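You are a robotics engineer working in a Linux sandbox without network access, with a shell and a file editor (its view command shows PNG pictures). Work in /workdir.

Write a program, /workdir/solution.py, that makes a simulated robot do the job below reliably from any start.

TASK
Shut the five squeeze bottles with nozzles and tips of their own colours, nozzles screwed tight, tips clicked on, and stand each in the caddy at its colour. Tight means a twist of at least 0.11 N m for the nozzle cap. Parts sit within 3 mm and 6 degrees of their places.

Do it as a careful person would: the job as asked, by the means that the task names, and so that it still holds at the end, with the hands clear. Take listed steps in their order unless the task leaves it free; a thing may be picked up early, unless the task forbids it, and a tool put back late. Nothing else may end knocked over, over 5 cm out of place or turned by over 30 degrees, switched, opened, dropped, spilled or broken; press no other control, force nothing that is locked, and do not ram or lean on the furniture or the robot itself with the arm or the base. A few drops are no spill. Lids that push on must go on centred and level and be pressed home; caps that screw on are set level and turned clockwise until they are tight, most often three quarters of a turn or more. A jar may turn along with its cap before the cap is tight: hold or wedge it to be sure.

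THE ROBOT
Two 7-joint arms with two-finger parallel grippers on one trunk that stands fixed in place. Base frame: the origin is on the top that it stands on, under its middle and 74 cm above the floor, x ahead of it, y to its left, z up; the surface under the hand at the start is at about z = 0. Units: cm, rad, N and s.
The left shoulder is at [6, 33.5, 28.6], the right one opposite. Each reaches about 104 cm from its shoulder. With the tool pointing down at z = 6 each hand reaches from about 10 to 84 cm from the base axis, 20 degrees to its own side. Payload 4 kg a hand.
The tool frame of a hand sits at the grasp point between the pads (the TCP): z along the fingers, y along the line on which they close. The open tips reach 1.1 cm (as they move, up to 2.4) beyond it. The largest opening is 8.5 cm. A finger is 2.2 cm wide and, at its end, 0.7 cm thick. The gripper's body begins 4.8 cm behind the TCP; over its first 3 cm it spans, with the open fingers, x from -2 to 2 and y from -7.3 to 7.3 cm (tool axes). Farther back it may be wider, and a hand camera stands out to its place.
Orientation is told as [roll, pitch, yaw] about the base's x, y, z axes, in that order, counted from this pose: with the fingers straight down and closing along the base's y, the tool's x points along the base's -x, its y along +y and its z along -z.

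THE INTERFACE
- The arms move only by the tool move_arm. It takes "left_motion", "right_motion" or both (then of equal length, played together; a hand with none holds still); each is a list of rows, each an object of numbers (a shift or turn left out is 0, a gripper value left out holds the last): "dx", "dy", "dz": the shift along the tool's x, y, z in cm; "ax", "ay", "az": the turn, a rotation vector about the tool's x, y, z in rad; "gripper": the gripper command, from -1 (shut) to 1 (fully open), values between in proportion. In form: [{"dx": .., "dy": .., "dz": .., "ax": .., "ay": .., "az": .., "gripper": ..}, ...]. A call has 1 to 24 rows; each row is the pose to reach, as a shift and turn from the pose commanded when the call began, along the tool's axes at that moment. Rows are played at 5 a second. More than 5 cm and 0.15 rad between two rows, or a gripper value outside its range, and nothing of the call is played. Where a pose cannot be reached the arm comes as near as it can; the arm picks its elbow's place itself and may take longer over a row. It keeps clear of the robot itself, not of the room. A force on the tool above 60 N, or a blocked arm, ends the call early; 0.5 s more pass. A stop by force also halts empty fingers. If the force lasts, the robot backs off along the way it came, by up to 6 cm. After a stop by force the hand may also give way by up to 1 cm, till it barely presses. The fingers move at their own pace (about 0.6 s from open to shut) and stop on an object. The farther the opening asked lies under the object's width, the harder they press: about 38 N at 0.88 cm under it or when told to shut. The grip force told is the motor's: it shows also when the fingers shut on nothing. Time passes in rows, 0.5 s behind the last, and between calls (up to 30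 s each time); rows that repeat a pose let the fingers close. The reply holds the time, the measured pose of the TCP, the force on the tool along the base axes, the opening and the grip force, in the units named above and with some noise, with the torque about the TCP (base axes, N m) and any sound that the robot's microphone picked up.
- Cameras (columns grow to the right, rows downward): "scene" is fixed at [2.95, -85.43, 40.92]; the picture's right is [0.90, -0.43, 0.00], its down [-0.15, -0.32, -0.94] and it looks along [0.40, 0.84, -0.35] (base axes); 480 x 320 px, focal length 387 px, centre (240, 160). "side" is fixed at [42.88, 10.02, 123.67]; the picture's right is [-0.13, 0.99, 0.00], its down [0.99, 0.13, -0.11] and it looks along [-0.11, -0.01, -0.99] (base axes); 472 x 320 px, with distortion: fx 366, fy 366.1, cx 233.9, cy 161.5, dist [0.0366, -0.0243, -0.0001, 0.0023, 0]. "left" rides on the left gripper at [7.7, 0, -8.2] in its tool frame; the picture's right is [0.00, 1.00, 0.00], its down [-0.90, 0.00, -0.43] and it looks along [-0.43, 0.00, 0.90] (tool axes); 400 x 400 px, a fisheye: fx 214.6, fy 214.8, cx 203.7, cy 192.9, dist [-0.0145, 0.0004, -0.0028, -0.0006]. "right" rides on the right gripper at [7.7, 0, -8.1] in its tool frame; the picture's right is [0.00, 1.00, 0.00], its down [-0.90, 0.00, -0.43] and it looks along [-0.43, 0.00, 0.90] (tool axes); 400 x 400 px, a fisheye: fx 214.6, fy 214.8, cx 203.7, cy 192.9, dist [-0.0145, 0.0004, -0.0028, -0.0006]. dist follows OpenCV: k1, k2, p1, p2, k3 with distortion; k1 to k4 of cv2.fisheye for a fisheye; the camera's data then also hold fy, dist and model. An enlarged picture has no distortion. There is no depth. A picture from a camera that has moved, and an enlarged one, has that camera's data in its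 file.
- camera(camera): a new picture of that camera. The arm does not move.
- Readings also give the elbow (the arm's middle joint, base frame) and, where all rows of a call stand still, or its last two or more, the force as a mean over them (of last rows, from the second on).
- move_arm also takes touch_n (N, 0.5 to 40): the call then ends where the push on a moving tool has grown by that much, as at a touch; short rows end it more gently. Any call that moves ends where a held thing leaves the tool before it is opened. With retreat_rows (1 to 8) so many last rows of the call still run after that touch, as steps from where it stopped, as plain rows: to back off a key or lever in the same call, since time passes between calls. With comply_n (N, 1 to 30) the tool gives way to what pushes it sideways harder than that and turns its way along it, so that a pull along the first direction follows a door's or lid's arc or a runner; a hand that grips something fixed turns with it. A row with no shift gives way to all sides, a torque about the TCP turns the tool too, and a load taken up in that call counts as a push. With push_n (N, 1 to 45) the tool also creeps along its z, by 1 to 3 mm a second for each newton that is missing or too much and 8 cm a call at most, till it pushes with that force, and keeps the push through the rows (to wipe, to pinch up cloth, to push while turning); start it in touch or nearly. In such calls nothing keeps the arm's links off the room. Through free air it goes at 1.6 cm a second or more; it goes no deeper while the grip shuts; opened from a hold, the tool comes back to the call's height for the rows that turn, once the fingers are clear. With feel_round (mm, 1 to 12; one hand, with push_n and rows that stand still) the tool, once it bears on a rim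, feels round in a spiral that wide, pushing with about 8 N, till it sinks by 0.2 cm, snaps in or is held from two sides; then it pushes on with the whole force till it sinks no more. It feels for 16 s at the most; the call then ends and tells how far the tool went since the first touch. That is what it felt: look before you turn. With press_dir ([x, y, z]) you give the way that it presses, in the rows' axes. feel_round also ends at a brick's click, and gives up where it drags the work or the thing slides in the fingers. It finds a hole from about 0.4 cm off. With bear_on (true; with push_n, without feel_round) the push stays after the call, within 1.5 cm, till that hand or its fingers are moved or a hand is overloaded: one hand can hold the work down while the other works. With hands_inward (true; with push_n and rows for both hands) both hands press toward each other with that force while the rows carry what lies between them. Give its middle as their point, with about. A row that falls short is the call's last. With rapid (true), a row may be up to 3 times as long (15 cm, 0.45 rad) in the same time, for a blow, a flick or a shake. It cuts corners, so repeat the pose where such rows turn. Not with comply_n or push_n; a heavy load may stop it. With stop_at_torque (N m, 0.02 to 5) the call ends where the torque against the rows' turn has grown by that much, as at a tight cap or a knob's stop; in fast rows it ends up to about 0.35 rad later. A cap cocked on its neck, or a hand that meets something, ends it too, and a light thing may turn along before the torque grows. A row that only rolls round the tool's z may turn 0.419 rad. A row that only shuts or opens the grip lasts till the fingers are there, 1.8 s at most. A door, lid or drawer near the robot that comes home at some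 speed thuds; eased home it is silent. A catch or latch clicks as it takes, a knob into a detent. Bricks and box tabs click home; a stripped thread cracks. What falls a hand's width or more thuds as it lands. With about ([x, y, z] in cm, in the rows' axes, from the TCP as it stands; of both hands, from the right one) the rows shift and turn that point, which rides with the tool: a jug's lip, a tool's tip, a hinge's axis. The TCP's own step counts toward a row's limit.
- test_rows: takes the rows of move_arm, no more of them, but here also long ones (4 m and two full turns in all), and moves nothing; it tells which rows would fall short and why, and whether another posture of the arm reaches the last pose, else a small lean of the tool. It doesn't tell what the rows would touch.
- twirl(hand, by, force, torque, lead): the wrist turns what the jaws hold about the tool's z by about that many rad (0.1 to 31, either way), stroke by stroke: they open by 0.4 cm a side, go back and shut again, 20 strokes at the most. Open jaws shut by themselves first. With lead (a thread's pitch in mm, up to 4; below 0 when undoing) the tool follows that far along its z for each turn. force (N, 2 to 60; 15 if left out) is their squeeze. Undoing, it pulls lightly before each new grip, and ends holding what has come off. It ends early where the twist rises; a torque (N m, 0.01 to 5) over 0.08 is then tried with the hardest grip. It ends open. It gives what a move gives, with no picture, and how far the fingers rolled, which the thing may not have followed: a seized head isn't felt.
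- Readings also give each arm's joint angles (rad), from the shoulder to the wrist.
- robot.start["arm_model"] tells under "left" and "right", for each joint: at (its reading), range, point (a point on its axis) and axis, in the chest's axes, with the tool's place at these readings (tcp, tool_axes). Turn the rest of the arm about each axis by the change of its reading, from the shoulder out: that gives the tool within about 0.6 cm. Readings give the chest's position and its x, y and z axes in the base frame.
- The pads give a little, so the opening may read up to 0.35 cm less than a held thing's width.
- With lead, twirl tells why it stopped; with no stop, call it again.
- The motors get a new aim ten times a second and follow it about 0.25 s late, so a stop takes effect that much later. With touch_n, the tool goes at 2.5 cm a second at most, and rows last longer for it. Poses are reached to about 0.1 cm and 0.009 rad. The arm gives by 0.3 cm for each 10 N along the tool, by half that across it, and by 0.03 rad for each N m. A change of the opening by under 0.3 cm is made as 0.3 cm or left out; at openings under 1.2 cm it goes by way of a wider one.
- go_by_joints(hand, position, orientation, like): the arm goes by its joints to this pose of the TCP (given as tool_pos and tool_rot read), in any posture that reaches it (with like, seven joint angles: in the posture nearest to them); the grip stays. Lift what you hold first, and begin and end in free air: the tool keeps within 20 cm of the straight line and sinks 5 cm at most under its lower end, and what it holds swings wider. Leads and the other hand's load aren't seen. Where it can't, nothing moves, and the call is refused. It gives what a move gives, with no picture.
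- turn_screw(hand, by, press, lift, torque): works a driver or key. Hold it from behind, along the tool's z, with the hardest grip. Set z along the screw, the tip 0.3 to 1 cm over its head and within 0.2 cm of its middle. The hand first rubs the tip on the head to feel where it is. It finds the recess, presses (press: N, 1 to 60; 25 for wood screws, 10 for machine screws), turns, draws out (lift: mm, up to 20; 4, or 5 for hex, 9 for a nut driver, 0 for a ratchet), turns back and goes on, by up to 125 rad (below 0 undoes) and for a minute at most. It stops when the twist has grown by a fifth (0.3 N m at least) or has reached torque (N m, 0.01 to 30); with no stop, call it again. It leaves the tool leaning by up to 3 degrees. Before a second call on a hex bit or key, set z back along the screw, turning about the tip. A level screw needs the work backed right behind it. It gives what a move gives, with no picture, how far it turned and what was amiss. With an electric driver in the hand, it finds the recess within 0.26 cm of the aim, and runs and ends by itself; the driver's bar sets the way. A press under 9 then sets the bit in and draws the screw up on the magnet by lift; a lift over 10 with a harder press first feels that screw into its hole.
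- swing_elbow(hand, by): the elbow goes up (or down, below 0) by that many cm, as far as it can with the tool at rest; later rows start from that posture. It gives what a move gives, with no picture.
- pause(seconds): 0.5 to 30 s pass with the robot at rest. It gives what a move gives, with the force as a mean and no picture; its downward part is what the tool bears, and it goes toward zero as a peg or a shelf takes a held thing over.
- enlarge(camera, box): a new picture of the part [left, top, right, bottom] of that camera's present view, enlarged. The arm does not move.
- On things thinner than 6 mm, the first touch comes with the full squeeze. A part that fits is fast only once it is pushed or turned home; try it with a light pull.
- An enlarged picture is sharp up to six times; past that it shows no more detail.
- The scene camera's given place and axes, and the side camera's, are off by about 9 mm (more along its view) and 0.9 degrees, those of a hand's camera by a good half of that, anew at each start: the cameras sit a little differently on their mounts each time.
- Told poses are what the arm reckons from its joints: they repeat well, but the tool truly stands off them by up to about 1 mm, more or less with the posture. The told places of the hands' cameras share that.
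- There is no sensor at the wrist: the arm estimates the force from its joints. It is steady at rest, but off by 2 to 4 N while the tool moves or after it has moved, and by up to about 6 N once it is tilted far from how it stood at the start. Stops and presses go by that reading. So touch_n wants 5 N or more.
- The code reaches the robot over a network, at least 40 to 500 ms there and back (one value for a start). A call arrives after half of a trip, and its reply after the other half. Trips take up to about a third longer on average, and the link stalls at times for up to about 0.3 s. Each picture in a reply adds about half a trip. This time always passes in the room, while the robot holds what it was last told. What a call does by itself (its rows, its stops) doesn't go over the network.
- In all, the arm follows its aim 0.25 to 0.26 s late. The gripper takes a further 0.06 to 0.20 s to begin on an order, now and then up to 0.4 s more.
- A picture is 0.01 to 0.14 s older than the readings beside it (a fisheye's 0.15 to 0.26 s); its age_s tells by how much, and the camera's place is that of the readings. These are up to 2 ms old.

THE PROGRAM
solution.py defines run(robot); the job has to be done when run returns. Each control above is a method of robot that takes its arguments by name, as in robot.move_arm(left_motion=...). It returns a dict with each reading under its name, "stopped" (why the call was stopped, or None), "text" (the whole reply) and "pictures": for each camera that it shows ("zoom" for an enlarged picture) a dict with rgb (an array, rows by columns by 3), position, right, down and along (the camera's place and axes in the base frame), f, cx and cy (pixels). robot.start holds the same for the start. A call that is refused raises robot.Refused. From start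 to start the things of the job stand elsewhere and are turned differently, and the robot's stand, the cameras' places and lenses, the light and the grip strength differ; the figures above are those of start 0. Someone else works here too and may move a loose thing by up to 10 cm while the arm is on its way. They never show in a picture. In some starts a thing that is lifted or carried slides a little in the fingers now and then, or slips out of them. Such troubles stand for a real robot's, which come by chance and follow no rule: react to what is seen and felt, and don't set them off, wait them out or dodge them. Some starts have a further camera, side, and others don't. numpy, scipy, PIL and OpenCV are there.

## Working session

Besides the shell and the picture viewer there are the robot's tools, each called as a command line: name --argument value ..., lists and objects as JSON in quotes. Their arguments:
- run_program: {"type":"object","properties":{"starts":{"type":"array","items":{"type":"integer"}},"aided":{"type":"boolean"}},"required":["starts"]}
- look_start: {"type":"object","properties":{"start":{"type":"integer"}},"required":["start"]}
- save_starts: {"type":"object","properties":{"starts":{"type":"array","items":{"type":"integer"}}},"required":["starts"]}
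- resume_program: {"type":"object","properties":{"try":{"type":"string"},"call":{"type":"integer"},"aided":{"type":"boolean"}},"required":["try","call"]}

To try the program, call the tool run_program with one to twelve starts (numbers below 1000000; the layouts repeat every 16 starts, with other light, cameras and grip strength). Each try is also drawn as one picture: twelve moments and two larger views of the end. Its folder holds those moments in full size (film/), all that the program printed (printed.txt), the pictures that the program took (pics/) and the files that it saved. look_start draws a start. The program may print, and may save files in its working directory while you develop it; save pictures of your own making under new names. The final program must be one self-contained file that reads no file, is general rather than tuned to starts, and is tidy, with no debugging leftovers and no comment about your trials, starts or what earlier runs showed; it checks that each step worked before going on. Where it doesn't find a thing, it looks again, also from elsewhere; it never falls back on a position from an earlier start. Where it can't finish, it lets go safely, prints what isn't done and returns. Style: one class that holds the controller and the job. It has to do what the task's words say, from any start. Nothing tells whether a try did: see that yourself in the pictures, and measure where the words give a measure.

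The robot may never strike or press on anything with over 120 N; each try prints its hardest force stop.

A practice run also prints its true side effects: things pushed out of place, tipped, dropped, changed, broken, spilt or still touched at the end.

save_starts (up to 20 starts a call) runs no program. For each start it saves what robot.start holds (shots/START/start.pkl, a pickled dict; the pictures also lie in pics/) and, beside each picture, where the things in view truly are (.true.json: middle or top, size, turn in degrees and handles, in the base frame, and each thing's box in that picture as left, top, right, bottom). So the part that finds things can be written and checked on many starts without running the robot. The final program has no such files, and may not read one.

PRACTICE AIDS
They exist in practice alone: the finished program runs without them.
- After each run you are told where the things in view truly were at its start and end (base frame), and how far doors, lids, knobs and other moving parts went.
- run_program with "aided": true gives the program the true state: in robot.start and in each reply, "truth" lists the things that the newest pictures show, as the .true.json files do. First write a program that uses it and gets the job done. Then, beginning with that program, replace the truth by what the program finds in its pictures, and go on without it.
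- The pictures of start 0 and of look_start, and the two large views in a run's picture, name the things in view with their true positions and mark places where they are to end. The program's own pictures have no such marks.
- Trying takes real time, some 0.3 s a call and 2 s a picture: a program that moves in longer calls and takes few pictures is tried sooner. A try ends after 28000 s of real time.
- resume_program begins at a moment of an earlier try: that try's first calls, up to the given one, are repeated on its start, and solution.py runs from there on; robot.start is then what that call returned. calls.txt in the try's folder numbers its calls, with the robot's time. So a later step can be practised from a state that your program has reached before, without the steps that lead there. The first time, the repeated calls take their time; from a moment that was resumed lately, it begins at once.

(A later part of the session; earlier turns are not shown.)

run_program --starts '[0,2,3,4,6,9,11,12]' --aided true

```text
start 0: the program ran to its end; ended at 2684 s after 1666 calls; force stops 0; side effects: none; picture: runs/029_start0/film.png
truly, at the start (base frame, cm): bottle caddy middle [37.5, 9.9, 2.1], turned -85.0 degrees; squeeze bottle middle [40.8, 45.3, 6.4], turned 97.0 degrees; squeeze bottle middle [19.3, 63.0, 2.1], turned 59.0 degrees; squeeze bottle middle [40.6, 37.6, 6.4], turned 74.0 degrees; squeeze bottle middle [18.9, 24.1, 5.5], turned 79.0 degrees; squeeze bottle middle [29.8, 40.0, 6.4], turned -105.0 degrees; nozzle cap middle [45.6, -21.9, 2.3], turned 100.0 degrees; tip cap middle [42.0, -6.7, 0.6], turned 109.0 degrees; nozzle cap middle [35.1, -41.2, 1.4], turned -33.0 degrees; tip cap middle [46.5, 0.3, 0.7], turned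 -171.0 degrees; nozzle cap middle [39.8, -15.9, 2.3], turned 134.0 degrees; tip cap middle [25.8, -41.2, 0.7], turned -6.0 degrees; nozzle cap middle [43.5, -38.1, 1.4], turned -82.0 degrees; tip cap middle [56.4, -15.7, 0.7], turned -36.0 degrees; nozzle cap middle [27.9, 4.2, 1.4], turned -110.0 degrees; tip cap middle [56.0, -24.0, 0.7], turned 5.0 degrees
truly, at the end (base frame, cm): bottle caddy middle [37.5, 9.9, 2.1], turned -85.0 degrees; squeeze bottle middle [37.5, 21.2, 6.5], turned -152.0 degrees; squeeze bottle middle [19.6, 63.1, 2.1], turned 58.0 degrees; squeeze bottle middle [38.5, 10.1, 6.5], turned 120.0 degrees; squeeze bottle middle [39.1, 4.4, 6.5], turned 76.0 degrees; squeeze bottle middle [39.4, -1.1, 6.5], turned 172.0 degrees; nozzle cap middle [37.5, 21.2, 12.7], turned 106.0 degrees; tip cap middle [37.5, 21.2, 14.4], turned -110.0 degrees; nozzle cap middle [35.1, -41.2, 1.4], turned -33.0 degrees; tip cap middle [46.5, 0.3, 0.7], turned -171.0 degrees; nozzle cap middle [38.5, 10.1, 12.7], turned -73.0 degrees; tip cap middle [38.5, 10.1, 14.4], turned -71.0 degrees; nozzle cap middle [39.1, 4.4, 12.7], turned -25.0 degrees; tip cap middle [39.1, 4.4, 14.4], turned -25.0 degrees; nozzle cap middle [39.4, -1.1, 12.7], turned -47.0 degrees; tip cap middle [39.4, -1.1, 14.4], turned -52.0 degrees
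orange: the right hand was stopped: stopped in row 1 (left hand): the arm was blocked (hand on the other arm); the commanded pose is now the measured one
yellow: the left arm finds no way
yellow: the left arm finds no way
yellow: the left arm finds no way
yellow: the left arm finds no way
yellow: the left arm finds no way
yellow: the left arm finds no way
yellow: the left arm finds no way
yellow: the left arm finds no way
yellow: the left arm finds no way
yellow: the left arm finds no way
yellow: the left arm finds no way
yellow: the left arm finds no way
yellow: the left arm finds no way
yellow: the left arm finds no way
yellow: the left arm finds no way
yellow: the left arm finds no way
yellow: the left arm finds no way
yellow: the left arm finds no way
yellow: the left arm finds no way
yellow: the left arm finds no way
yellow: the left arm finds no way
yellow: the left arm finds no way
yellow: the left arm finds no way
yellow: the left arm finds no way
yellow: the left arm finds no way
yellow: the left arm finds no way
yellow: the left arm finds no way
yellow: the left arm finds no way
yellow: the left arm finds no way
yellow: the left arm finds no way
yellow: the left arm finds no way
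yellow: the left arm finds no way
yellow: the left arm finds no way
yellow: the left arm finds no way
yellow: the left arm finds no way
yellow: the left arm finds no way
yellow: the left arm finds no way
yellow: the left arm finds no way
yellow: the left arm finds no way
not done: yellow
clock 2684 calls 1666 cpu 251

start 2: the program ran to its end; ended at 2845 s after 1867 calls; force stops 0; side effects: none; picture: runs/029_start2/film.png
truly, at the start (base frame, cm): bottle caddy middle [35.8, 9.0, 2.1], turned -90.0 degrees; squeeze bottle middle [39.3, 43.5, 6.4], turned -67.0 degrees; squeeze bottle middle [28.4, 60.3, 5.5], turned 160.0 degrees; squeeze bottle middle [37.7, 34.4, 6.4], turned -8.0 degrees; squeeze bottle middle [28.1, 27.5, 6.4], turned 95.0 degrees; squeeze bottle middle [18.1, 32.9, 5.5], turned -102.0 degrees; nozzle cap middle [52.2, -17.1, 1.4], turned -136.0 degrees; tip cap middle [27.8, 11.0, 0.7], turned 30.0 degrees; nozzle cap middle [46.8, -24.9, 2.3], turned -113.0 degrees; tip cap middle [38.7, -44.0, 0.7], turned -97.0 degrees; nozzle cap middle [37.3, -17.2, 2.3], turned 37.0 degrees; tip cap middle [17.7, -12.5, 0.7], turned 48.0 degrees; nozzle cap middle [43.5, 3.1, 1.4], turned 161.0 degrees; tip cap middle [25.3, -18.2, 1.6], turned 40.0 degrees; nozzle cap middle [47.4, -31.7, 2.3], turned 19.0 degrees; tip cap middle [24.1, -33.8, 1.6], turned 79.0 degrees
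truly, at the end (base frame, cm): bottle caddy middle [35.8, 9.0, 2.1], turned -90.0 degrees; squeeze bottle middle [23.0, -3.0, 5.5], turned 158.0 degrees; squeeze bottle middle [36.9, 14.6, 6.5], turned 147.0 degrees; squeeze bottle middle [36.7, 9.0, 6.5], turned -95.0 degrees; squeeze bottle middle [36.8, 3.5, 6.5], turned 81.0 degrees; squeeze bottle middle [36.8, -2.3, 6.5], turned -153.0 degrees; nozzle cap middle [52.2, -17.1, 1.4], turned -136.0 degrees; tip cap middle [27.8, 11.0, 0.7], turned 30.0 degrees; nozzle cap middle [36.9, 14.6, 12.7], turned -68.0 degrees; tip cap middle [36.9, 14.6, 14.4], turned -80.0 degrees; nozzle cap middle [36.7, 9.0, 12.7], turned -73.0 degrees; tip cap middle [36.7, 9.0, 14.4], turned -69.0 degrees; nozzle cap middle [36.8, 3.5, 12.7], turned -59.0 degrees; tip cap middle [36.8, 3.5, 14.4], turned -61.0 degrees; nozzle cap middle [36.8, -2.3, 12.7], turned -35.0 degrees; tip cap middle [36.8, -2.3, 14.4], turned -15.0 degrees
purple: the right hand did not get the purple tip
pink: the pink nozzle cannot be grasped
pink: the left arm finds no way
pink: the left arm finds no way
pink: the left arm finds no way
pink: the left arm finds no way
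pink: the left arm finds no way
pink: the left arm finds no way
pink: the left arm finds no way
pink: the left arm finds no way
pink: the pink nozzle cannot be grasped
not done: pink
clock 2845 calls 1867 cpu 133

start 3: the program ran to its end; ended at 2578 s after 1641 calls; force stops 0; side effects: none; picture: runs/029_start3/film.png
truly, at the start (base frame, cm): bottle caddy middle [33.4, 18.7, 2.1], turned -87.0 degrees; squeeze bottle middle [33.1, 53.8, 6.4], turned -76.0 degrees; squeeze bottle middle [27.9, 70.8, 2.1], turned -5.0 degrees; squeeze bottle middle [27.5, 47.2, 6.4], turned 18.0 degrees; squeeze bottle middle [22.4, 38.8, 6.4], turned 52.0 degrees; squeeze bottle middle [21.2, 49.5, 6.4], turned 173.0 degrees; nozzle cap middle [27.4, -19.5, 2.3], turned 173.0 degrees; tip cap middle [56.8, -10.9, 0.7], turned 29.0 degrees; nozzle cap middle [29.2, -32.2, 1.4], turned 56.0 degrees; tip cap middle [44.4, 0.1, 1.0], turned 24.0 degrees; nozzle cap middle [30.7, -8.7, 2.3], turned -13.0 degrees; tip cap middle [23.8, -9.8, 1.6], turned 70.0 degrees; nozzle cap middle [47.3, -17.3, 1.4], turned -14.0 degrees; tip cap middle [27.0, 3.0, 0.6], turned 90.0 degrees; nozzle cap middle [16.1, -7.0, 1.4], turned 68.0 degrees; tip cap middle [25.2, 5.0, 0.7], turned -162.0 degrees
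truly, at the end (base frame, cm): bottle caddy middle [33.4, 18.6, 2.1], turned -87.0 degrees; squeeze bottle middle [33.9, 30.0, 6.5], turned 158.0 degrees; squeeze bottle middle [28.3, 70.8, 2.1], turned -8.0 degrees; squeeze bottle middle [34.4, 18.7, 6.5], turned 23.0 degrees; squeeze bottle middle [34.7, 13.1, 6.5], turned 162.0 degrees; squeeze bottle middle [34.9, 7.5, 6.5], turned -46.0 degrees; nozzle cap middle [33.9, 30.0, 12.7], turned -82.0 degrees; tip cap middle [33.9, 30.0, 14.4], turned -67.0 degrees; nozzle cap middle [29.2, -32.2, 1.4], turned 56.0 degrees; tip cap middle [44.4, 0.1, 1.0], turned 24.0 degrees; nozzle cap middle [34.4, 18.7, 12.7], turned -15.0 degrees; tip cap middle [34.4, 18.7, 14.4], turned -54.0 degrees; nozzle cap middle [34.7, 13.1, 12.7], turned 30.0 degrees; tip cap middle [34.7, 13.1, 14.4], turned -122.0 degrees; nozzle cap middle [34.9, 7.5, 12.7], turned 129.0 degrees; tip cap middle [34.9, 7.5, 14.4], turned 128.0 degrees
teal: the teal bottle slipped out of the right hand
orange: the orange bottle slipped out of the left hand
purple: the right arm finds no way
yellow: the left arm finds no way
yellow: the left arm finds no way
yellow: the left arm finds no way
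yellow: the left arm finds no way
yellow: the left arm finds no way
yellow: the left arm finds no way
yellow: the left arm finds no way
yellow: the left arm finds no way
yellow: the left arm finds no way
yellow: the left arm finds no way
yellow: the left arm finds no way
yellow: the left arm finds no way
yellow: the left arm finds no way
yellow: the left arm finds no way
yellow: the left arm finds no way
yellow: the left arm finds no way
yellow: the left arm finds no way
yellow: the left arm finds no way
yellow: the left arm finds no way
yellow: the left arm finds no way
yellow: the left arm finds no way
yellow: the left arm finds no way
yellow: the left arm finds no way
yellow: the left arm finds no way
yellow: the left arm finds no way
yellow: the left arm finds no way
yellow: the left arm finds no way
yellow: the left arm finds no way
yellow: the left arm finds no way
yellow: the left arm finds no way
yellow: the left arm finds no way
yellow: the left arm finds no way
yellow: the left arm finds no way
yellow: the left arm finds no way
yellow: the left arm finds no way
yellow: the left arm finds no way
yellow: the left arm finds no way
yellow: the left arm finds no way
yellow: the left arm finds no way
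not done: yellow
clock 2578 calls 1641 cpu 255

start 4: the program ran to its end; ended at 3287 s after 1776 calls; force stops 0; side effects: none; picture: runs/029_start4/film.png
truly, at the start (base frame, cm): bottle caddy middle [30.7, 3.8, 2.1], turned 179.0 degrees; squeeze bottle middle [39.3, 35.3, 6.4], turned 29.0 degrees; squeeze bottle middle [26.8, 43.2, 6.4], turned 14.0 degrees; squeeze bottle middle [30.7, 28.5, 6.4], turned 81.0 degrees; squeeze bottle middle [21.4, 13.2, 3.5], turned 124.0 degrees; squeeze bottle middle [18.4, 42.6, 2.1], turned 83.0 degrees; nozzle cap middle [45.1, -30.0, 2.3], turned 162.0 degrees; tip cap middle [42.7, -49.4, 0.7], turned -104.0 degrees; nozzle cap middle [28.5, -17.0, 1.4], turned 0.0 degrees; tip cap middle [12.7, -16.8, 0.7], turned 100.0 degrees; nozzle cap middle [33.7, -32.1, 2.3], turned 64.0 degrees; tip cap middle [35.5, -40.2, 1.6], turned 158.0 degrees; nozzle cap middle [18.9, -6.9, 1.4], turned 26.0 degrees; tip cap middle [13.5, -42.7, 0.7], turned 70.0 degrees; nozzle cap middle [52.0, -31.5, 1.4], turned 90.0 degrees; tip cap middle [50.9, -39.9, 0.6], turned 21.0 degrees
truly, at the end (base frame, cm): bottle caddy middle [30.7, 3.8, 2.1], turned 179.0 degrees; squeeze bottle middle [41.9, 2.4, 6.5], turned -66.0 degrees; squeeze bottle middle [36.3, 2.6, 6.5], turned -96.0 degrees; squeeze bottle middle [30.6, 2.8, 6.5], turned -121.0 degrees; squeeze bottle middle [29.9, -10.2, 2.1], turned -112.0 degrees; squeeze bottle middle [19.4, 3.0, 6.5], turned 13.0 degrees; nozzle cap middle [41.9, 2.4, 12.7], turned -51.0 degrees; tip cap middle [41.9, 2.4, 14.4], turned -62.0 degrees; nozzle cap middle [36.3, 2.6, 12.7], turned -48.0 degrees; tip cap middle [36.3, 2.6, 14.4], turned -97.0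 degrees; nozzle cap middle [30.6, 2.8, 12.7], turned 53.0 degrees; tip cap middle [30.6, 2.8, 14.4], turned 87.0 degrees; nozzle cap middle [18.9, -6.9, 1.4], turned 26.0 degrees; tip cap middle [13.5, -42.7, 0.7], turned 70.0 degrees; nozzle cap middle [19.4, 3.0, 12.7], turned 29.0 degrees; tip cap middle [19.4, 3.0, 14.4], turned 163.0 degrees
pink: the right hand was stopped: stopped in row 1 (right hand): the arm was blocked (hand on the other arm); the commanded pose is now the measured one
pink: the right hand did not get the pink nozzle
teal: the left arm finds no way
teal: the left arm finds no way
teal: the left arm finds no way
teal: the left arm finds no way
teal: the left arm finds no way
teal: the left arm finds no way
teal: the left arm finds no way
teal: the left arm finds no way
teal: the left arm finds no way
teal: the left arm finds no way
teal: the left arm finds no way
teal: the left arm finds no way
teal: the left arm finds no way
purple: the purple bottle slipped out of the right hand
purple: the purple bottle slipped out of the right hand
teal: the left arm finds no way
teal: the left arm finds no way
teal: the left arm finds no way
teal: the left arm finds no way
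teal: the left arm finds no way
teal: the left arm finds no way
teal: the left arm finds no way
teal: the left arm finds no way
teal: the left arm finds no way
teal: the left arm finds no way
teal: the left arm finds no way
teal: the left arm finds no way
teal: the left arm finds no way
teal: the left arm finds no way
teal: the left arm finds no way
teal: the left arm finds no way
teal: the left arm finds no way
teal: the left arm finds no way
teal: the left arm finds no way
teal: the left arm finds no way
teal: the left arm finds no way
teal: the left arm finds no way
teal: the left arm finds no way
teal: the left arm finds no way
teal: the left arm finds no way
teal: the left arm finds no way
not done: teal
clock 3287 calls 1776 cpu 248

start 6: the program ran to its end; ended at 2290 s after 1575 calls; force stops 0; side effects: none; picture: runs/029_start6/film.png
truly, at the start (base frame, cm): bottle caddy middle [32.6, 12.1, 2.1], turned -15.0 degrees; squeeze bottle middle [40.4, 45.6, 6.4], turned -68.0 degrees; squeeze bottle middle [34.7, 60.8, 5.5], turned 11.0 degrees; squeeze bottle middle [40.6, 37.0, 6.4], turned -83.0 degrees; squeeze bottle middle [23.7, 25.2, 5.5], turned 90.0 degrees; squeeze bottle middle [28.6, 39.7, 6.4], turned 32.0 degrees; nozzle cap middle [33.1, -39.9, 1.4], turned -137.0 degrees; tip cap middle [19.6, -13.6, 0.6], turned 170.0 degrees; nozzle cap middle [43.7, -23.4, 2.3], turned 161.0 degrees; tip cap middle [40.6, -6.3, 0.7], turned -174.0 degrees; nozzle cap middle [33.4, -27.8, 2.3], turned 17.0 degrees; tip cap middle [57.8, -19.1, 0.7], turned -57.0 degrees; nozzle cap middle [22.4, -16.7, 2.3], turned -157.0 degrees; tip cap middle [41.9, -35.6, 1.6], turned -37.0 degrees; nozzle cap middle [26.5, 0.8, 1.4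], turned 154.0 degrees; tip cap middle [32.9, -15.6, 1.6], turned 61.0 degrees
truly, at the end (base frame, cm): bottle caddy middle [32.6, 12.1, 2.1], turned -15.0 degrees; squeeze bottle middle [22.1, 15.8, 6.5], turned -133.0 degrees; squeeze bottle middle [27.6, 14.5, 6.5], turned 66.0 degrees; squeeze bottle middle [32.9, 13.0, 6.5], turned 47.0 degrees; squeeze bottle middle [38.3, 11.7, 6.5], turned 145.0 degrees; squeeze bottle middle [43.8, 10.1, 6.5], turned 23.0 degrees; nozzle cap middle [22.1, 15.8, 12.7], turned 26.0 degrees; tip cap middle [22.1, 15.8, 14.4], turned -100.0 degrees; nozzle cap middle [27.6, 14.5, 12.7], turned 29.0 degrees; tip cap middle [27.6, 14.5, 14.4], turned 32.0 degrees; nozzle cap middle [32.9, 13.0, 12.7], turned 32.0 degrees; tip cap middle [32.9, 13.0, 14.4], turned 12.0 degrees; nozzle cap middle [38.3, 11.7, 12.7], turned -4.0 degrees; tip cap middle [38.3, 11.7, 14.4], turned -18.0 degrees; nozzle cap middle [43.8, 10.1, 12.7], turned 22.0 degrees; tip cap middle [43.8, 10.1, 14.4], turned 63.0 degrees
purple: the right hand was stopped: stopped in row 2 (right hand): the arm was blocked (hand on the other arm); the commanded pose is now the measured one
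all five bottles are shut and stand in the caddy
clock 2290 calls 1575 cpu 130

start 9: the program ran to its end; ended at 1393 s after 1006 calls; force stops 7, the hardest at 68 N; side effects: sq orange is still touched; picture: runs/029_start9/film.png
truly, at the start (base frame, cm): bottle caddy middle [30.8, 14.0, 2.1], turned -90.0 degrees; squeeze bottle middle [33.1, 49.4, 6.4], turned -144.0 degrees; squeeze bottle middle [3.3, 42.5, 5.5], turned 46.0 degrees; squeeze bottle middle [32.1, 42.9, 6.4], turned 178.0 degrees; squeeze bottle middle [21.5, 24.2, 5.5], turned 12.0 degrees; squeeze bottle middle [24.8, 45.0, 6.4], turned -105.0 degrees; nozzle cap middle [42.3, 1.4, 1.4], turned -7.0 degrees; tip cap middle [38.0, -1.7, 0.6], turned 45.0 degrees; nozzle cap middle [40.8, -24.6, 2.3], turned -123.0 degrees; tip cap middle [37.8, -11.3, 1.6], turned 174.0 degrees; nozzle cap middle [27.4, -17.7, 2.3], turned 72.0 degrees; nozzle cap middle [35.9, -26.4, 2.3], turned 29.0 degrees; tip cap middle [38.8, -36.2, 0.7], turned -34.0 degrees; nozzle cap middle [16.0, 1.2, 1.4], turned -48.0 degrees; tip cap middle [38.6, 7.8, 0.7], turned 167.0 degrees; paint caddy leaflet middle [55.6, 16.5, 13.3], turned -90.0 degrees
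truly, at the end (base frame, cm): bottle caddy middle [30.8, 14.0, 2.1], turned -90.0 degrees; squeeze bottle middle [33.1, 49.4, 6.4], turned -144.0 degrees; squeeze bottle middle [3.3, 42.5, 5.5], turned 46.0 degrees; squeeze bottle middle [33.9, 35.6, 30.5], turned -105.0 degrees; squeeze bottle middle [31.7, 8.3, 6.5], turned -5.0 degrees; squeeze bottle middle [24.8, 45.0, 6.4], turned -105.0 degrees; nozzle cap middle [42.3, 1.4, 1.4], turned -7.0 degrees; tip cap middle [38.0, -1.7, 0.6], turned 45.0 degrees; nozzle cap middle [40.4, -24.6, 2.3], turned 178.0 degrees; tip cap middle [37.6, -11.1, 1.5], turned 126.0 degrees; nozzle cap middle [33.9, 35.5, 36.7], turned -55.0 degrees; tip cap middle [58.8, -9.0, 0.7], turned -92.0 degrees; nozzle cap middle [31.7, 8.3, 12.7], turned -61.0 degrees; tip cap middle [31.7, 8.3, 14.4], turned -61.0 degrees; nozzle cap middle [16.0, 1.2, 1.4], turned -48.0 degrees; tip cap middle [38.6, 7.8, 0.7], turned 167.0 degrees
truly, parts that move: second window handle turns from 0 (shut) to 90 (open) degrees: 0 at the start, 0 to 0.2 on the way, 0.2 at the end
orange: the right hand was stopped: stopped in row 1 (left hand): the arm was blocked (hand on the other arm); the commanded pose is now the measured one
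orange: the right hand was stopped: stopped in row 1 (right hand): the force on the tool passed its limit at 68 N (the readings are from after the stop); the commanded pose is now the measured one
orange: the right hand was stopped: stopped in row 1 (right hand): the force on the tool passed its limit at 62 N (the readings are from after the stop); the commanded pose is now the measured one
orange: the right hand was stopped: stopped in row 1 (right hand): the force on the tool passed its limit at 62 N (the readings are from after the stop); the commanded pose is now the measured one
orange: the right hand was stopped: stopped in row 1 (right hand): the force on the tool passed its limit at 63 N (the readings are from after the stop); the commanded pose is now the measured one
orange: the right hand was stopped: stopped in row 3 (right hand): the force on the tool passed its limit at 60 N (the readings are from after the stop); the commanded pose is now the measured one
orange: the right hand was stopped: stopped in row 1 (right hand): the force on the tool passed its limit at 61 N (the readings are from after the stop); the commanded pose is now the measured one
orange: the right hand was stopped: stopped in row 1 (right hand): the force on the tool passed its limit at 66 N (the readings are from after the stop); the commanded pose is now the measured one
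orange: the left arm finds no way
orange: the left arm finds no way
orange: the left arm finds no way
orange: the left arm finds no way
EXC RuntimeError('too many setbacks')
clock 1393 calls 1006 cpu 71

start 11: the program ran to its end; ended at 7952 s after 5886 calls; force stops 0; side effects: none; picture: runs/029_start11/film.png
truly, at the start (base frame, cm): bottle caddy middle [32.8, 11.4, 2.1], turned -31.0 degrees; squeeze bottle middle [33.8, 43.0, 6.4], turned -52.0 degrees; squeeze bottle middle [28.5, 61.6, 2.1], turned 1.0 degrees; squeeze bottle middle [39.8, 35.7, 6.4], turned -85.0 degrees; squeeze bottle middle [17.3, 33.0, 2.1], turned -88.0 degrees; squeeze bottle middle [15.2, 41.1, 2.1], turned 92.0 degrees; nozzle cap middle [32.4, -40.8, 1.4], turned -102.0 degrees; tip cap middle [35.1, -2.1, 0.7], turned 174.0 degrees; nozzle cap middle [42.6, -13.0, 2.3], turned -5.0 degrees; tip cap middle [16.9, -10.6, 0.7], turned -42.0 degrees; nozzle cap middle [33.8, -17.3, 2.3], turned 0.0 degrees; tip cap middle [13.6, -1.4, 0.7], turned -77.0 degrees; nozzle cap middle [47.4, -24.6, 2.3], turned 91.0 degrees; tip cap middle [56.8, -37.4, 0.7], turned -39.0 degrees; nozzle cap middle [21.2, -4.5, 1.4], turned -154.0 degrees; tip cap middle [46.5, -4.2, 0.7], turned -128.0 degrees
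truly, at the end (base frame, cm): bottle caddy middle [32.8, 11.4, 2.1], turned -31.0 degrees; squeeze bottle middle [23.7, 18.1, 6.5], turned -29.0 degrees; squeeze bottle middle [28.6, 61.7, 2.1], turned 1.0 degrees; squeeze bottle middle [33.4, 12.2, 6.5], turned 26.0 degrees; squeeze bottle middle [38.1, 9.4, 6.5], turned -160.0 degrees; squeeze bottle middle [43.0, 6.5, 6.5], turned 87.0 degrees; nozzle cap middle [23.7, 18.1, 12.7], turned -82.0 degrees; tip cap middle [23.7, 18.1, 14.4], turned -82.0 degrees; nozzle cap middle [42.6, -13.3, 2.3], turned -94.0 degrees; tip cap middle [16.9, -10.6, 0.7], turned -42.0 degrees; nozzle cap middle [33.4, 12.2, 12.7], turned -4.0 degrees; tip cap middle [33.4, 12.2, 14.4], turned 8.0 degrees; nozzle cap middle [38.1, 9.4, 12.7], turned -21.0 degrees; tip cap middle [38.1, 9.4, 14.4], turned -12.0 degrees; nozzle cap middle [43.0, 6.5, 12.7], turned 23.0 degrees; tip cap middle [43.0, 6.5, 14.4], turned 23.0 degrees
pink: no sure grasp on the pink bottle was found
pink: no sure grasp on the pink bottle was found
pink: no sure grasp on the pink bottle was found
pink: no sure grasp on the pink bottle was found
pink: no sure grasp on the pink bottle was found
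pink: no sure grasp on the pink bottle was found
pink: no sure grasp on the pink bottle was found
pink: no sure grasp on the pink bottle was found
yellow: the left arm finds no way
yellow: the left arm finds no way
yellow: the left arm finds no way
yellow: the left arm finds no way
yellow: the left arm finds no way
yellow: the left arm finds no way
yellow: the left arm finds no way
yellow: the left arm finds no way
yellow: the left arm finds no way
yellow: the left arm finds no way
yellow: the left arm finds no way
yellow: the left arm finds no way
yellow: the left arm finds no way
yellow: the left arm finds no way
yellow: the left arm finds no way
yellow: the left arm finds no way
yellow: the left arm finds no way
yellow: the left arm finds no way
yellow: the left arm finds no way
yellow: the left arm finds no way
yellow: the left arm finds no way
yellow: the left arm finds no way
yellow: the left arm finds no way
yellow: the left arm finds no way
yellow: the left arm finds no way
yellow: the left arm finds no way
yellow: the left arm finds no way
yellow: the left arm finds no way
yellow: the left arm finds no way
yellow: the left arm finds no way
yellow: the left arm finds no way
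yellow: the left arm finds no way
yellow: the left arm finds no way
yellow: the left arm finds no way
yellow: the left arm finds no way
yellow: the left arm finds no way
yellow: the left arm finds no way
yellow: the left arm finds no way
yellow: the left arm finds no way
not done: yellow
clock 7952 calls 5886 cpu 703

start 12: the program ran to its end; ended at 2447 s after 1625 calls; force stops 0; side effects: none; picture: runs/029_start12/film.png
truly, at the start (base frame, cm): bottle caddy middle [32.2, 11.5, 2.1], turned -48.0 degrees; squeeze bottle middle [39.3, 43.2, 6.4], turned -115.0 degrees; squeeze bottle middle [24.8, 61.3, 2.1], turned 178.0 degrees; squeeze bottle middle [41.0, 36.4, 6.4], turned -92.0 degrees; squeeze bottle middle [29.4, 31.9, 6.4], turned -40.0 degrees; squeeze bottle middle [26.3, 39.9, 6.4], turned 145.0 degrees; nozzle cap middle [49.7, -31.2, 1.1], turned -25.0 degrees; tip cap middle [44.7, -34.5, 1.5], turned 86.0 degrees; nozzle cap middle [22.3, -39.1, 1.4], turned 75.0 degrees; tip cap middle [31.9, -28.5, 1.5], turned -169.0 degrees; nozzle cap middle [31.8, -21.5, 2.3], turned 126.0 degrees; tip cap middle [29.4, -25.1, 1.5], turned 94.0 degrees; nozzle cap middle [36.0, -38.1, 1.1], turned -39.0 degrees; tip cap middle [19.9, -6.0, 0.7], turned 151.0 degrees; nozzle cap middle [22.1, -18.0, 1.4], turned -89.0 degrees; tip cap middle [42.4, -5.4, 0.7], turned -170.0 degrees
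truly, at the end (base frame, cm): bottle caddy middle [32.2, 11.5, 2.1], turned -48.0 degrees; squeeze bottle middle [25.6, 20.5, 6.5], turned 134.0 degrees; squeeze bottle middle [25.4, 61.2, 2.1], turned 175.0 degrees; squeeze bottle middle [32.9, 12.1, 6.5], turned 152.0 degrees; squeeze bottle middle [36.6, 7.9, 6.5], turned -91.0 degrees; squeeze bottle middle [40.4, 3.7, 6.5], turned 161.0 degrees; nozzle cap middle [25.6, 20.5, 12.7], turned 142.0 degrees; tip cap middle [25.6, 20.5, 14.4], turned -76.0 degrees; nozzle cap middle [22.3, -39.1, 1.4], turned 75.0 degrees; tip cap middle [31.9, -28.5, 1.5], turned -169.0 degrees; nozzle cap middle [32.9, 12.1, 12.7], turned -4.0 degrees; tip cap middle [32.9, 12.1, 14.4], turned -43.0 degrees; nozzle cap middle [36.6, 7.9, 12.7], turned 161.0 degrees; tip cap middle [36.6, 7.9, 14.4], turned -119.0 degrees; nozzle cap middle [40.4, 3.7, 12.7], turned 76.0 degrees; tip cap middle [40.4, 3.7, 14.4], turned 69.0 degrees
orange: the right hand was stopped: stopped in row 4 (right hand): the arm was blocked (hand on the other arm); the commanded pose is now the measured one
orange: the right hand was stopped: stopped in row 2 (right hand): the arm was blocked (hand on the other arm); the commanded pose is now the measured one
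purple: the purple bottle slipped out of the right hand
yellow: the left arm finds no way
yellow: the left arm finds no way
yellow: the left arm finds no way
yellow: the left arm finds no way
yellow: the left arm finds no way
yellow: the left arm finds no way
yellow: the left arm finds no way
yellow: the left arm finds no way
yellow: the left arm finds no way
yellow: the left arm finds no way
yellow: the left arm finds no way
yellow: the left arm finds no way
yellow: the left arm finds no way
yellow: the left arm finds no way
yellow: the left arm finds no way
yellow: the left arm finds no way
yellow: the left arm finds no way
yellow: the left arm finds no way
yellow: the left arm finds no way
yellow: the left arm finds no way
yellow: the left arm finds no way
yellow: the left arm finds no way
yellow: the left arm finds no way
yellow: the left arm finds no way
yellow: the left arm finds no way
yellow: the left arm finds no way
yellow: the left arm finds no way
yellow: the left arm finds no way
yellow: the left arm finds no way
yellow: the left arm finds no way
yellow: the left arm finds no way
yellow: the left arm finds no way
yellow: the left arm finds no way
yellow: the left arm finds no way
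yellow: the left arm finds no way
yellow: the left arm finds no way
yellow: the left arm finds no way
yellow: the left arm finds no way
yellow: the left arm finds no way
not done: yellow
clock 2447 calls 1625 cpu 254
```

```bash
cd /workdir; ls; wc -l src/*.py; cat src/00_head.py src/10_geom.py
```

```text
__pycache__
dev.py
g1.py
k1.py
last.sh
lg.sh
m_look.py
m_one.py
mk.sh
o1
o2
pics
probe2.py
probe_base.py
runs
shots
solution.py
src
start0
sub.py
sv.py
t1.py
t10.py
t11.py
t12.py
t13.py
t14.py
t15.py
t16.py
t17.py
t18.py
t19.py
t2.py
t20.py
t21.py
t22.py
t23.py
t24.py
t25.py
t26.py
t27.py
t28.py
t29.py
t3.py
t30.py
t31.py
t4.py
t5.py
t6.py
t7.py
t8.py
t9.py
util.py
v
zs.py
   139 src/00_head.py
   206 src/10_geom.py
   334 src/20_arm.py
   405 src/30_see.py
   198 src/35_stock.py
   222 src/40_hand.py
   397 src/50_job.py
   115 src/90_debug.py
  2016 total
"""Shuts five squeeze bottles with their nozzles and tips and stands them in the caddy.

Lengths are in cm and poses are 4 x 4 matrices in the base frame.  A bottle, a nozzle
and a tip are solids of revolution, told by the middle of their lower end (``base``)
and the direction to their upper end (``axis``).
"""
import contextlib
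import functools
import itertools
import warnings
from types import SimpleNamespace as Record

import cv2
import numpy as np
from scipy.ndimage import map_coordinates
from scipy.optimize import least_squares
from scipy.spatial import cKDTree
from scipy.spatial.transform import Rotation

HANDS = ('left', 'right')
SIDE = {'left': 1, 'right': -1}
OTHER = {'left': 'right', 'right': 'left'}
UP = np.array([0., 0., 1.])
FINGERS_DOWN = np.diag([-1., 1., -1.])

# The arms
UPPER_ARM, FOREARM, WRIST_TO_TCP = 42.08, 31.44, 30.95
JOINT_SIGNS = {'left': np.array([-1, 1, 1, 1, 1, 1, 1]), 'right': np.array([1, 1, -1, 1, -1, 1, -1])}
SWINGS, BRANCHES = np.tile(np.linspace(-1.35, 1.35, 13), 2), np.repeat([1, -1], 13)
LINK_RADIUS, LINK_MARGIN, PAD_MARGIN, BODY_MARGIN = 4.8, 5.6, .15, .7
FULL_OPENING = 8.5
LENS = np.array([7.7, 0., -8.2])
LENS_SLANT = np.radians(25.5)


def unit(v):
    return v / np.linalg.norm(v, axis=-1, keepdims=True)


def heading(azimuth):
    return np.array([np.cos(azimuth), np.sin(azimuth), 0.])


def azimuth_of(v):
    return np.arctan2(v[1], v[0])


def turn(rotvec):
    return Rotation.from_rotvec(rotvec).as_matrix()


def turns(axis, angles):
    """Rotation matrices about a coordinate axis, for an array of angles."""
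    i, j = (axis + 1) % 3, (axis + 2) % 3
    out = np.zeros(np.shape(angles) + (3, 3))
    out[..., axis, axis] = 1
    out[..., i, i] = out[..., j, j] = np.cos(angles)
    out[..., j, i] = np.sin(angles)
    out[..., i, j] = -np.sin(angles)
    return out


def pose_of(position, axes=np.eye(3)):
    pose = np.eye(4)
    pose[:3, :3], pose[:3, 3] = axes, position
    return pose


def camera_pose(picture):
    return pose_of(picture['position'], np.column_stack([picture['right'], picture['down'], picture['along']]))


def shifted(pose, by):
    return pose_of(pose[:3, 3] + by, pose[:3, :3])


def backed(pose, by):
    return shifted(pose, -by * pose[:3, 2])


def carried(poses, points):
    """Points given in the frame of one pose or of many, in the base frame."""
    return points @ np.swapaxes(poses[..., :3, :3], -1, -2) + poses[..., None, :3, 3]


def tool_axes(azimuth, tilt=0.):
    """Fingers down with the camera toward the azimuth; a tilt leans the hand to that side."""
    out = heading(azimuth)
    x, z = np.cos(tilt) * out - np.sin(tilt) * UP, -np.sin(tilt) * out - np.cos(tilt) * UP
    return np.column_stack([x, np.cross(z, x), z])


def viewpoint(target, azimuth, slant, distance):
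    """The tool pose whose camera looks at the target from that azimuth, slanted from above."""
    axes = tool_axes(azimuth, slant - LENS_SLANT)
    lens = target + distance * (np.sin(slant) * heading(azimuth) + np.cos(slant) * UP)
    return pose_of(lens - axes @ LENS, axes)


def between(corners):
    """Joint angles in small steps along straight legs."""
    return np.concatenate([np.linspace(a, b, 3 + int(np.abs(b - a).max() / .15 + np.abs(b - a)[:6].max() / .1))
                           for a, b in zip(corners, corners[1:])])


def finger_reach(opening):
    """How far the fingers reach past the TCP."""
    return np.interp(opening, [1.3, 2.8, 4.2, 6, 8.5], [2.4, 2.35, 2.2, 1.88, 1.1])


@functools.lru_cache(64)
def hand_points(opening):
    """Points in the tool frame on the two pads, and on the rest of the hand."""
    def sheet(xs, corners, spacing):
        line = np.concatenate([np.linspace(a, b, 2 + int(np.linalg.norm(np.subtract(b, a)) / spacing))
                               for a, b in zip(corners, corners[1:])])
        return np.array([(x, side * y, z) for x in xs for y, z in line for side in (-1, 1)])

    def block(xs, y, z_low, z_high):
        return sheet(xs, [(0, z_low), (y, z_low), (y, z_high), (0, z_high)], 1.5)

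    half, end = opening / 2, finger_reach(opening)
    pads = np.r_[sheet(np.linspace(-1.1, 1.1, 5), [(half, end), (half + .65, end)], .4),
                 sheet((-1.1, 0, 1.1), [(half, end - 3.7), (half, end), (half + .65, end), (half + .65, end - .6),
                                        (half + 1.4, end - .7), (half + 1.4, end - 3.7)], .6)]
    rings = [(radius * np.cos(a), radius * np.sin(a), z) for a in np.arange(16) * np.pi / 8
             for radius, z in ((3.75, -9.5), (3.75, -11), (4.6, -13))]
    body = np.concatenate([
        sheet((-1.9, 0, 1.9), [(half + 1.4, end - 3.7), (half + 3.4, end - 5), (6.3 + .13 * opening, -7.2), (3.75, -10)], 1.3),
        sheet((-2, 0, 2), [(half, end - 4.5), (min(half, 1.5), -4.8), (0, -4.8)], 1.3), rings,
        block((6.7, 8.3, 10), 1.5, -12, -8.2), block((5, 6.6, 8.2), 4.6, -17, -13.6), block((-5.3, -3.8), 2.5, -12.6, -8.2)])
    return pads, body


def in_hand(points, opening):
    """Whether points in the tool frame lie within the fingers or the gripper's body."""
    x, y, z = np.abs(points[..., 0]), np.abs(points[..., 1]) - opening / 2, points[..., 2] - finger_reach(opening)
    return (((x < 1.2) & (y > 0) & (y < 1.5) & (z < .1) & (z > -4))
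            | ((x < 2) & (y < 3.4) & (z < -3.7) & (z > -16) & ((y > 0) | (points[..., 2] < -4.8))))
CIRCLE = np.array([heading(a) for a in np.arange(72) * np.pi / 36])

# Paint colours: lowest hue, highest hue and least saturation; then the same where the picture is burnt out
COLOURS = {'pink': ((-38, 2, .36), (-55, 0, .22)), 'yellow': ((47, 80, .45), (50, 80, .34)),
           'orange': ((7, 26.5, .45), (7, 30, .40)), 'teal': ((160, 200, .36), (160, 200, .22)),
           'purple': ((248, 318, .29), (255, 300, .25))}

# Convex pieces of each kind of thing, as circles (height, radius) about its axis
SHAPES = {'bottle': [[(0, 1.9), (.15, 2.05), (8.3, 2.05), (9.25, 1.15)], [(9.2, 1.15), (9.47, 1.15)]],
          'nozzle': [[(0, 1.36), (.08, 1.4), (1.5, 1.4), (1.62, 1.27)], [(1.6, .68), (2.72, .53)],
                     [(2.7, .29), (3.8, .29), (4, .17)]],
          'tip': [[(0, .58), (.07, .65), (1.68, .65), (1.83, .58), (1.9, .44)]]}
NECK = [(9.4, .95), (11, .95)]
LENGTH = {'bottle': 11., 'nozzle': 4., 'tip': 1.9}
RADIUS = {'bottle': 2.05, 'nozzle': 1.4, 'tip': .65}
PICTURE_AREA = {'bottle': (9, 70), 'nozzle': (3.3, 13), 'tip': (.9, 4.6)}
TIP_SEAM = 1.22

# What can sit on a bottle, with its height over the bottle's foot
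LOOSE_NOZZLE, TIGHT_NOZZLE = ('nozzle', 10.25), ('nozzle', 9.65)
LOOSE_TIP, CLICKED_TIP = ('tip', 12.55), ('tip', 12.45)

# The furniture
CADDY_SIZE = np.array([29.2, 8., 4.2])
CADDY_FLOOR, HOLE_RADIUS, HOLE_PITCH, LABEL_TO_HOLE, HOLE_TO_MIDDLE = 1., 2.17, 5.5, 3.72, 1.1
LEAFLET_SIZE = (42., 19.3, 27.)
BOARD_SIZE = np.array([24., 26.])
BOARD_HEIGHT, PEG_HEIGHT, PEG_PITCH = .9, 1.1, 5.05

# Where the left hand holds a bottle in the air for the right one to work on
HOLD_HEIGHT = 4.8
WORK_FOOT = np.array([31., -10., 20.])
HOLD_POSE = backed(pose_of(WORK_FOOT + HOLD_HEIGHT * UP, tool_axes(np.radians(-115), -np.pi / 2)), .5)
THREAD_PITCH, STROKE, TIGHTENING_TORQUE = .3, 4.7, .3

# What the left camera looks at in a survey (x, y), from which azimuth and how slanted; the right one mirrors it
SURVEY = [(54, 12, 180, 28), (59, 36, -175, 30), (40, 58, -150, 6), (14, 52, -85, -14),
          (22, 54, -115, 14), (18, 18, -50, 14), (28, 18, 170, 14)]


def paint_mask(view, colour):
    masks = vars(view).setdefault('masks', {})
    if not masks:
        smooth = cv2.GaussianBlur(view.rgb.astype(np.float32) / 255, (0, 0), .7)
        hue, saturation, value = cv2.split(cv2.cvtColor(smooth, cv2.COLOR_RGB2HSV))
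        for name, limits in COLOURS.items():
            plain, burnt = [((hue - low) % 360 < high - low) & (saturation > least) for low, high, least in limits]
            masks[name] = cv2.morphologyEx(np.uint8(np.where(value > .97, burnt, plain) & (value > .1)),
                                           cv2.MORPH_OPEN, np.ones((3, 3), np.uint8))
    return masks[colour]


def softened(errors):
    """Residuals for a least-squares fit in which outliers weigh little."""
    return np.sign(errors) * np.sqrt(np.log1p(errors ** 2))


def passing(point, origins, rays):
    """How near the rays pass the point."""
    return np.linalg.norm(np.cross(point - origins, rays), axis=-1)


def meet(origin_a, ray_a, origin_b, ray_b):
    """Where two rays come nearest, and by how much they miss each other."""
    normal = np.cross(ray_a, ray_b)
    size = np.maximum(np.linalg.norm(normal, axis=-1, keepdims=True), 1e-6)
    gap = origin_b - origin_a
    far = np.sum(np.cross(gap, ray_b) * normal, -1, keepdims=True) / size ** 2
    miss = np.sum(gap * normal, -1, keepdims=True) / size
    return origin_a + far * ray_a + miss * normal / size / 2, miss[..., 0]


def ray_distance(origins, rays, base, axis, pieces):
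    """By how much each ray passes the outline of a solid of revolution; below zero inside it."""
    cosine = rays @ axis
    sine = np.sqrt(np.maximum(1 - cosine ** 2, 1e-9))
    offset = origins - base
    offset = offset - np.sum(offset * rays, -1, keepdims=True) * rays
    along = offset @ axis / sine
    across = np.sqrt(np.maximum(np.sum(offset ** 2, -1) - along ** 2, 0))
    angle = np.radians(np.r_[-90, -87:-80:4, -76:-10:7, -8, -4, 0, 4, 8, 13:80:7, 83, 87, 90])
    rise, run = np.sin(angle), np.cos(angle)
    place = across[:, None] * run + along[:, None] * rise
    stretch = np.sqrt(run ** 2 + cosine[:, None] ** 2 * rise ** 2)
    climb = sine[:, None] * rise
    return np.min([(place - np.max([h * climb + r * stretch for h, r in piece], 0)).max(1) for piece in pieces], 0)


def frame_about(axis):
    """Axes whose z is the given direction and whose y is level."""
    y = unit(np.cross(UP, axis)) if abs(axis[2]) < .9999 else np.array([0., 1., 0.])
    x = unit(np.cross(y, axis))
    return np.column_stack([x, np.cross(axis, x), axis])


def thing_of(kind, colour, base, axis, mounted=()):
    """A bottle, nozzle or tip; mounted lists the (kind, height) of what sits on a bottle."""
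    return Record(kind=kind, colour=colour, base=np.array(base, float), axis=np.array(axis, float), mounted=list(mounted))


def moved(thing, pose):
    return thing_of(thing.kind, thing.colour, carried(pose, thing.base[None])[0], pose[:3, :3] @ thing.axis, thing.mounted)


def middle(thing):
    return thing.base + thing.axis * {'bottle': 4.6, 'nozzle': 1.25, 'tip': .95}[thing.kind]


def pointed(thing, axis):
    """The thing turned about its middle."""
    return thing_of(thing.kind, thing.colour, middle(thing) - axis * np.linalg.norm(middle(thing) - thing.base), axis, thing.mounted)


def levelled(thing):
    """The thing standing straight or lying flat, if it nearly does."""
    if abs(thing.axis[2]) > .97:
        return pointed(thing, UP * np.sign(thing.axis[2]))
    if abs(thing.axis[2]) < {'bottle': .1, 'nozzle': .15, 'tip': .3}[thing.kind]:
        return pointed(thing, heading(azimuth_of(thing.axis)))
    return thing


def look_alikes(thing):
    """The ways of lying that are easily taken for each other: end for end, or a nozzle tipped onto its spout."""
    if stands(thing) or thing.kind == 'tip':
        return [thing]
    flat = heading(azimuth_of(thing.axis))
    if thing.kind == 'nozzle':
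        return [pointed(thing, axis) for axis in (flat, unit(flat - .49 * UP), -flat)]
    return [thing, pointed(thing, -thing.axis)]


def taken_apart(bottle):
    """The bottle without its topmost part, and that part."""
    *rest, (kind, height) = bottle.mounted
    return [thing_of('bottle', bottle.colour, bottle.base, bottle.axis, rest),
            thing_of(kind, bottle.colour, bottle.base + height * bottle.axis, bottle.axis)]


def stands(thing):
    return abs(thing.axis[2]) > .8


def key_of(thing):
    return thing.kind, thing.colour


def painted_pieces(thing):
    return [[(h + height, r) for h, r in piece] for kind, height in [(thing.kind, 0)] + thing.mounted for piece in SHAPES[kind]]


def surface(thing, spacing):
    """Points that cover the thing's skin."""
    rings = []
    for piece in painted_pieces(thing) + [NECK] * (thing.kind == 'bottle'):
        corners = np.array([(piece[0][0], 0), *piece, (piece[-1][0], 0)])
        for a, b in zip(corners, corners[1:]):
            for height, radius in np.linspace(a, b, 1 + int(np.linalg.norm(b - a) / spacing), endpoint=False):
                angles = np.linspace(0, 2 * np.pi, 4 + int(6.3 * radius / spacing), endpoint=False)
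                rings.append(np.c_[radius * np.cos(angles), radius * np.sin(angles), np.full(len(angles), height)])
    return carried(pose_of(thing.base, frame_about(thing.axis)), np.concatenate(rings))


def lowest(thing):
    """The height of the thing's lowest point."""
    return thing.base[2] + min(h * thing.axis[2] - r * np.hypot(*thing.axis[:2]) for piece in painted_pieces(thing) for h, r in piece)


def off_axis(point, thing):
    """Where a point lies along the thing's axis, and its offset from that axis."""
    along = (point - thing.base) @ thing.axis
    return along, point - thing.base - along * thing.axis


def angle_between(a, b):
    return np.arccos(np.clip(a @ b, -1, 1))


def turn_between(a, b):
    """The least turn that takes one direction into another."""
    return turn(unit(np.cross(a, b) + 1e-12) * angle_between(a, b))


# The height map of the table top
CELL, MAP_CORNER, MAP_SHAPE = .2, np.array([-30., -105.]), (600, 1050)


def cells(points):
    index = np.clip(np.rint((points[..., :2] - MAP_CORNER) / CELL).astype(int), 0, np.array(MAP_SHAPE) - 1)
    return index[..., 0], index[..., 1]


def map_points():
    return MAP_CORNER + CELL * np.stack(np.indices(MAP_SHAPE), -1)


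def swollen(heights, margin):
    """A height map grown by a margin, to all sides and upward."""
    sizes = {tuple(1 + 2 * np.ceil(margin / CELL * heading(a)[:2] - .3).astype(int)) for a in (.26, .79, 1.31)}
    return margin + np.max([cv2.dilate(heights, np.ones(size, np.uint8)) for size in sizes], 0)


def pillar(centre, radius, height):
    return np.float32(height * (np.linalg.norm(map_points() - centre[:2], axis=-1) < radius))
```

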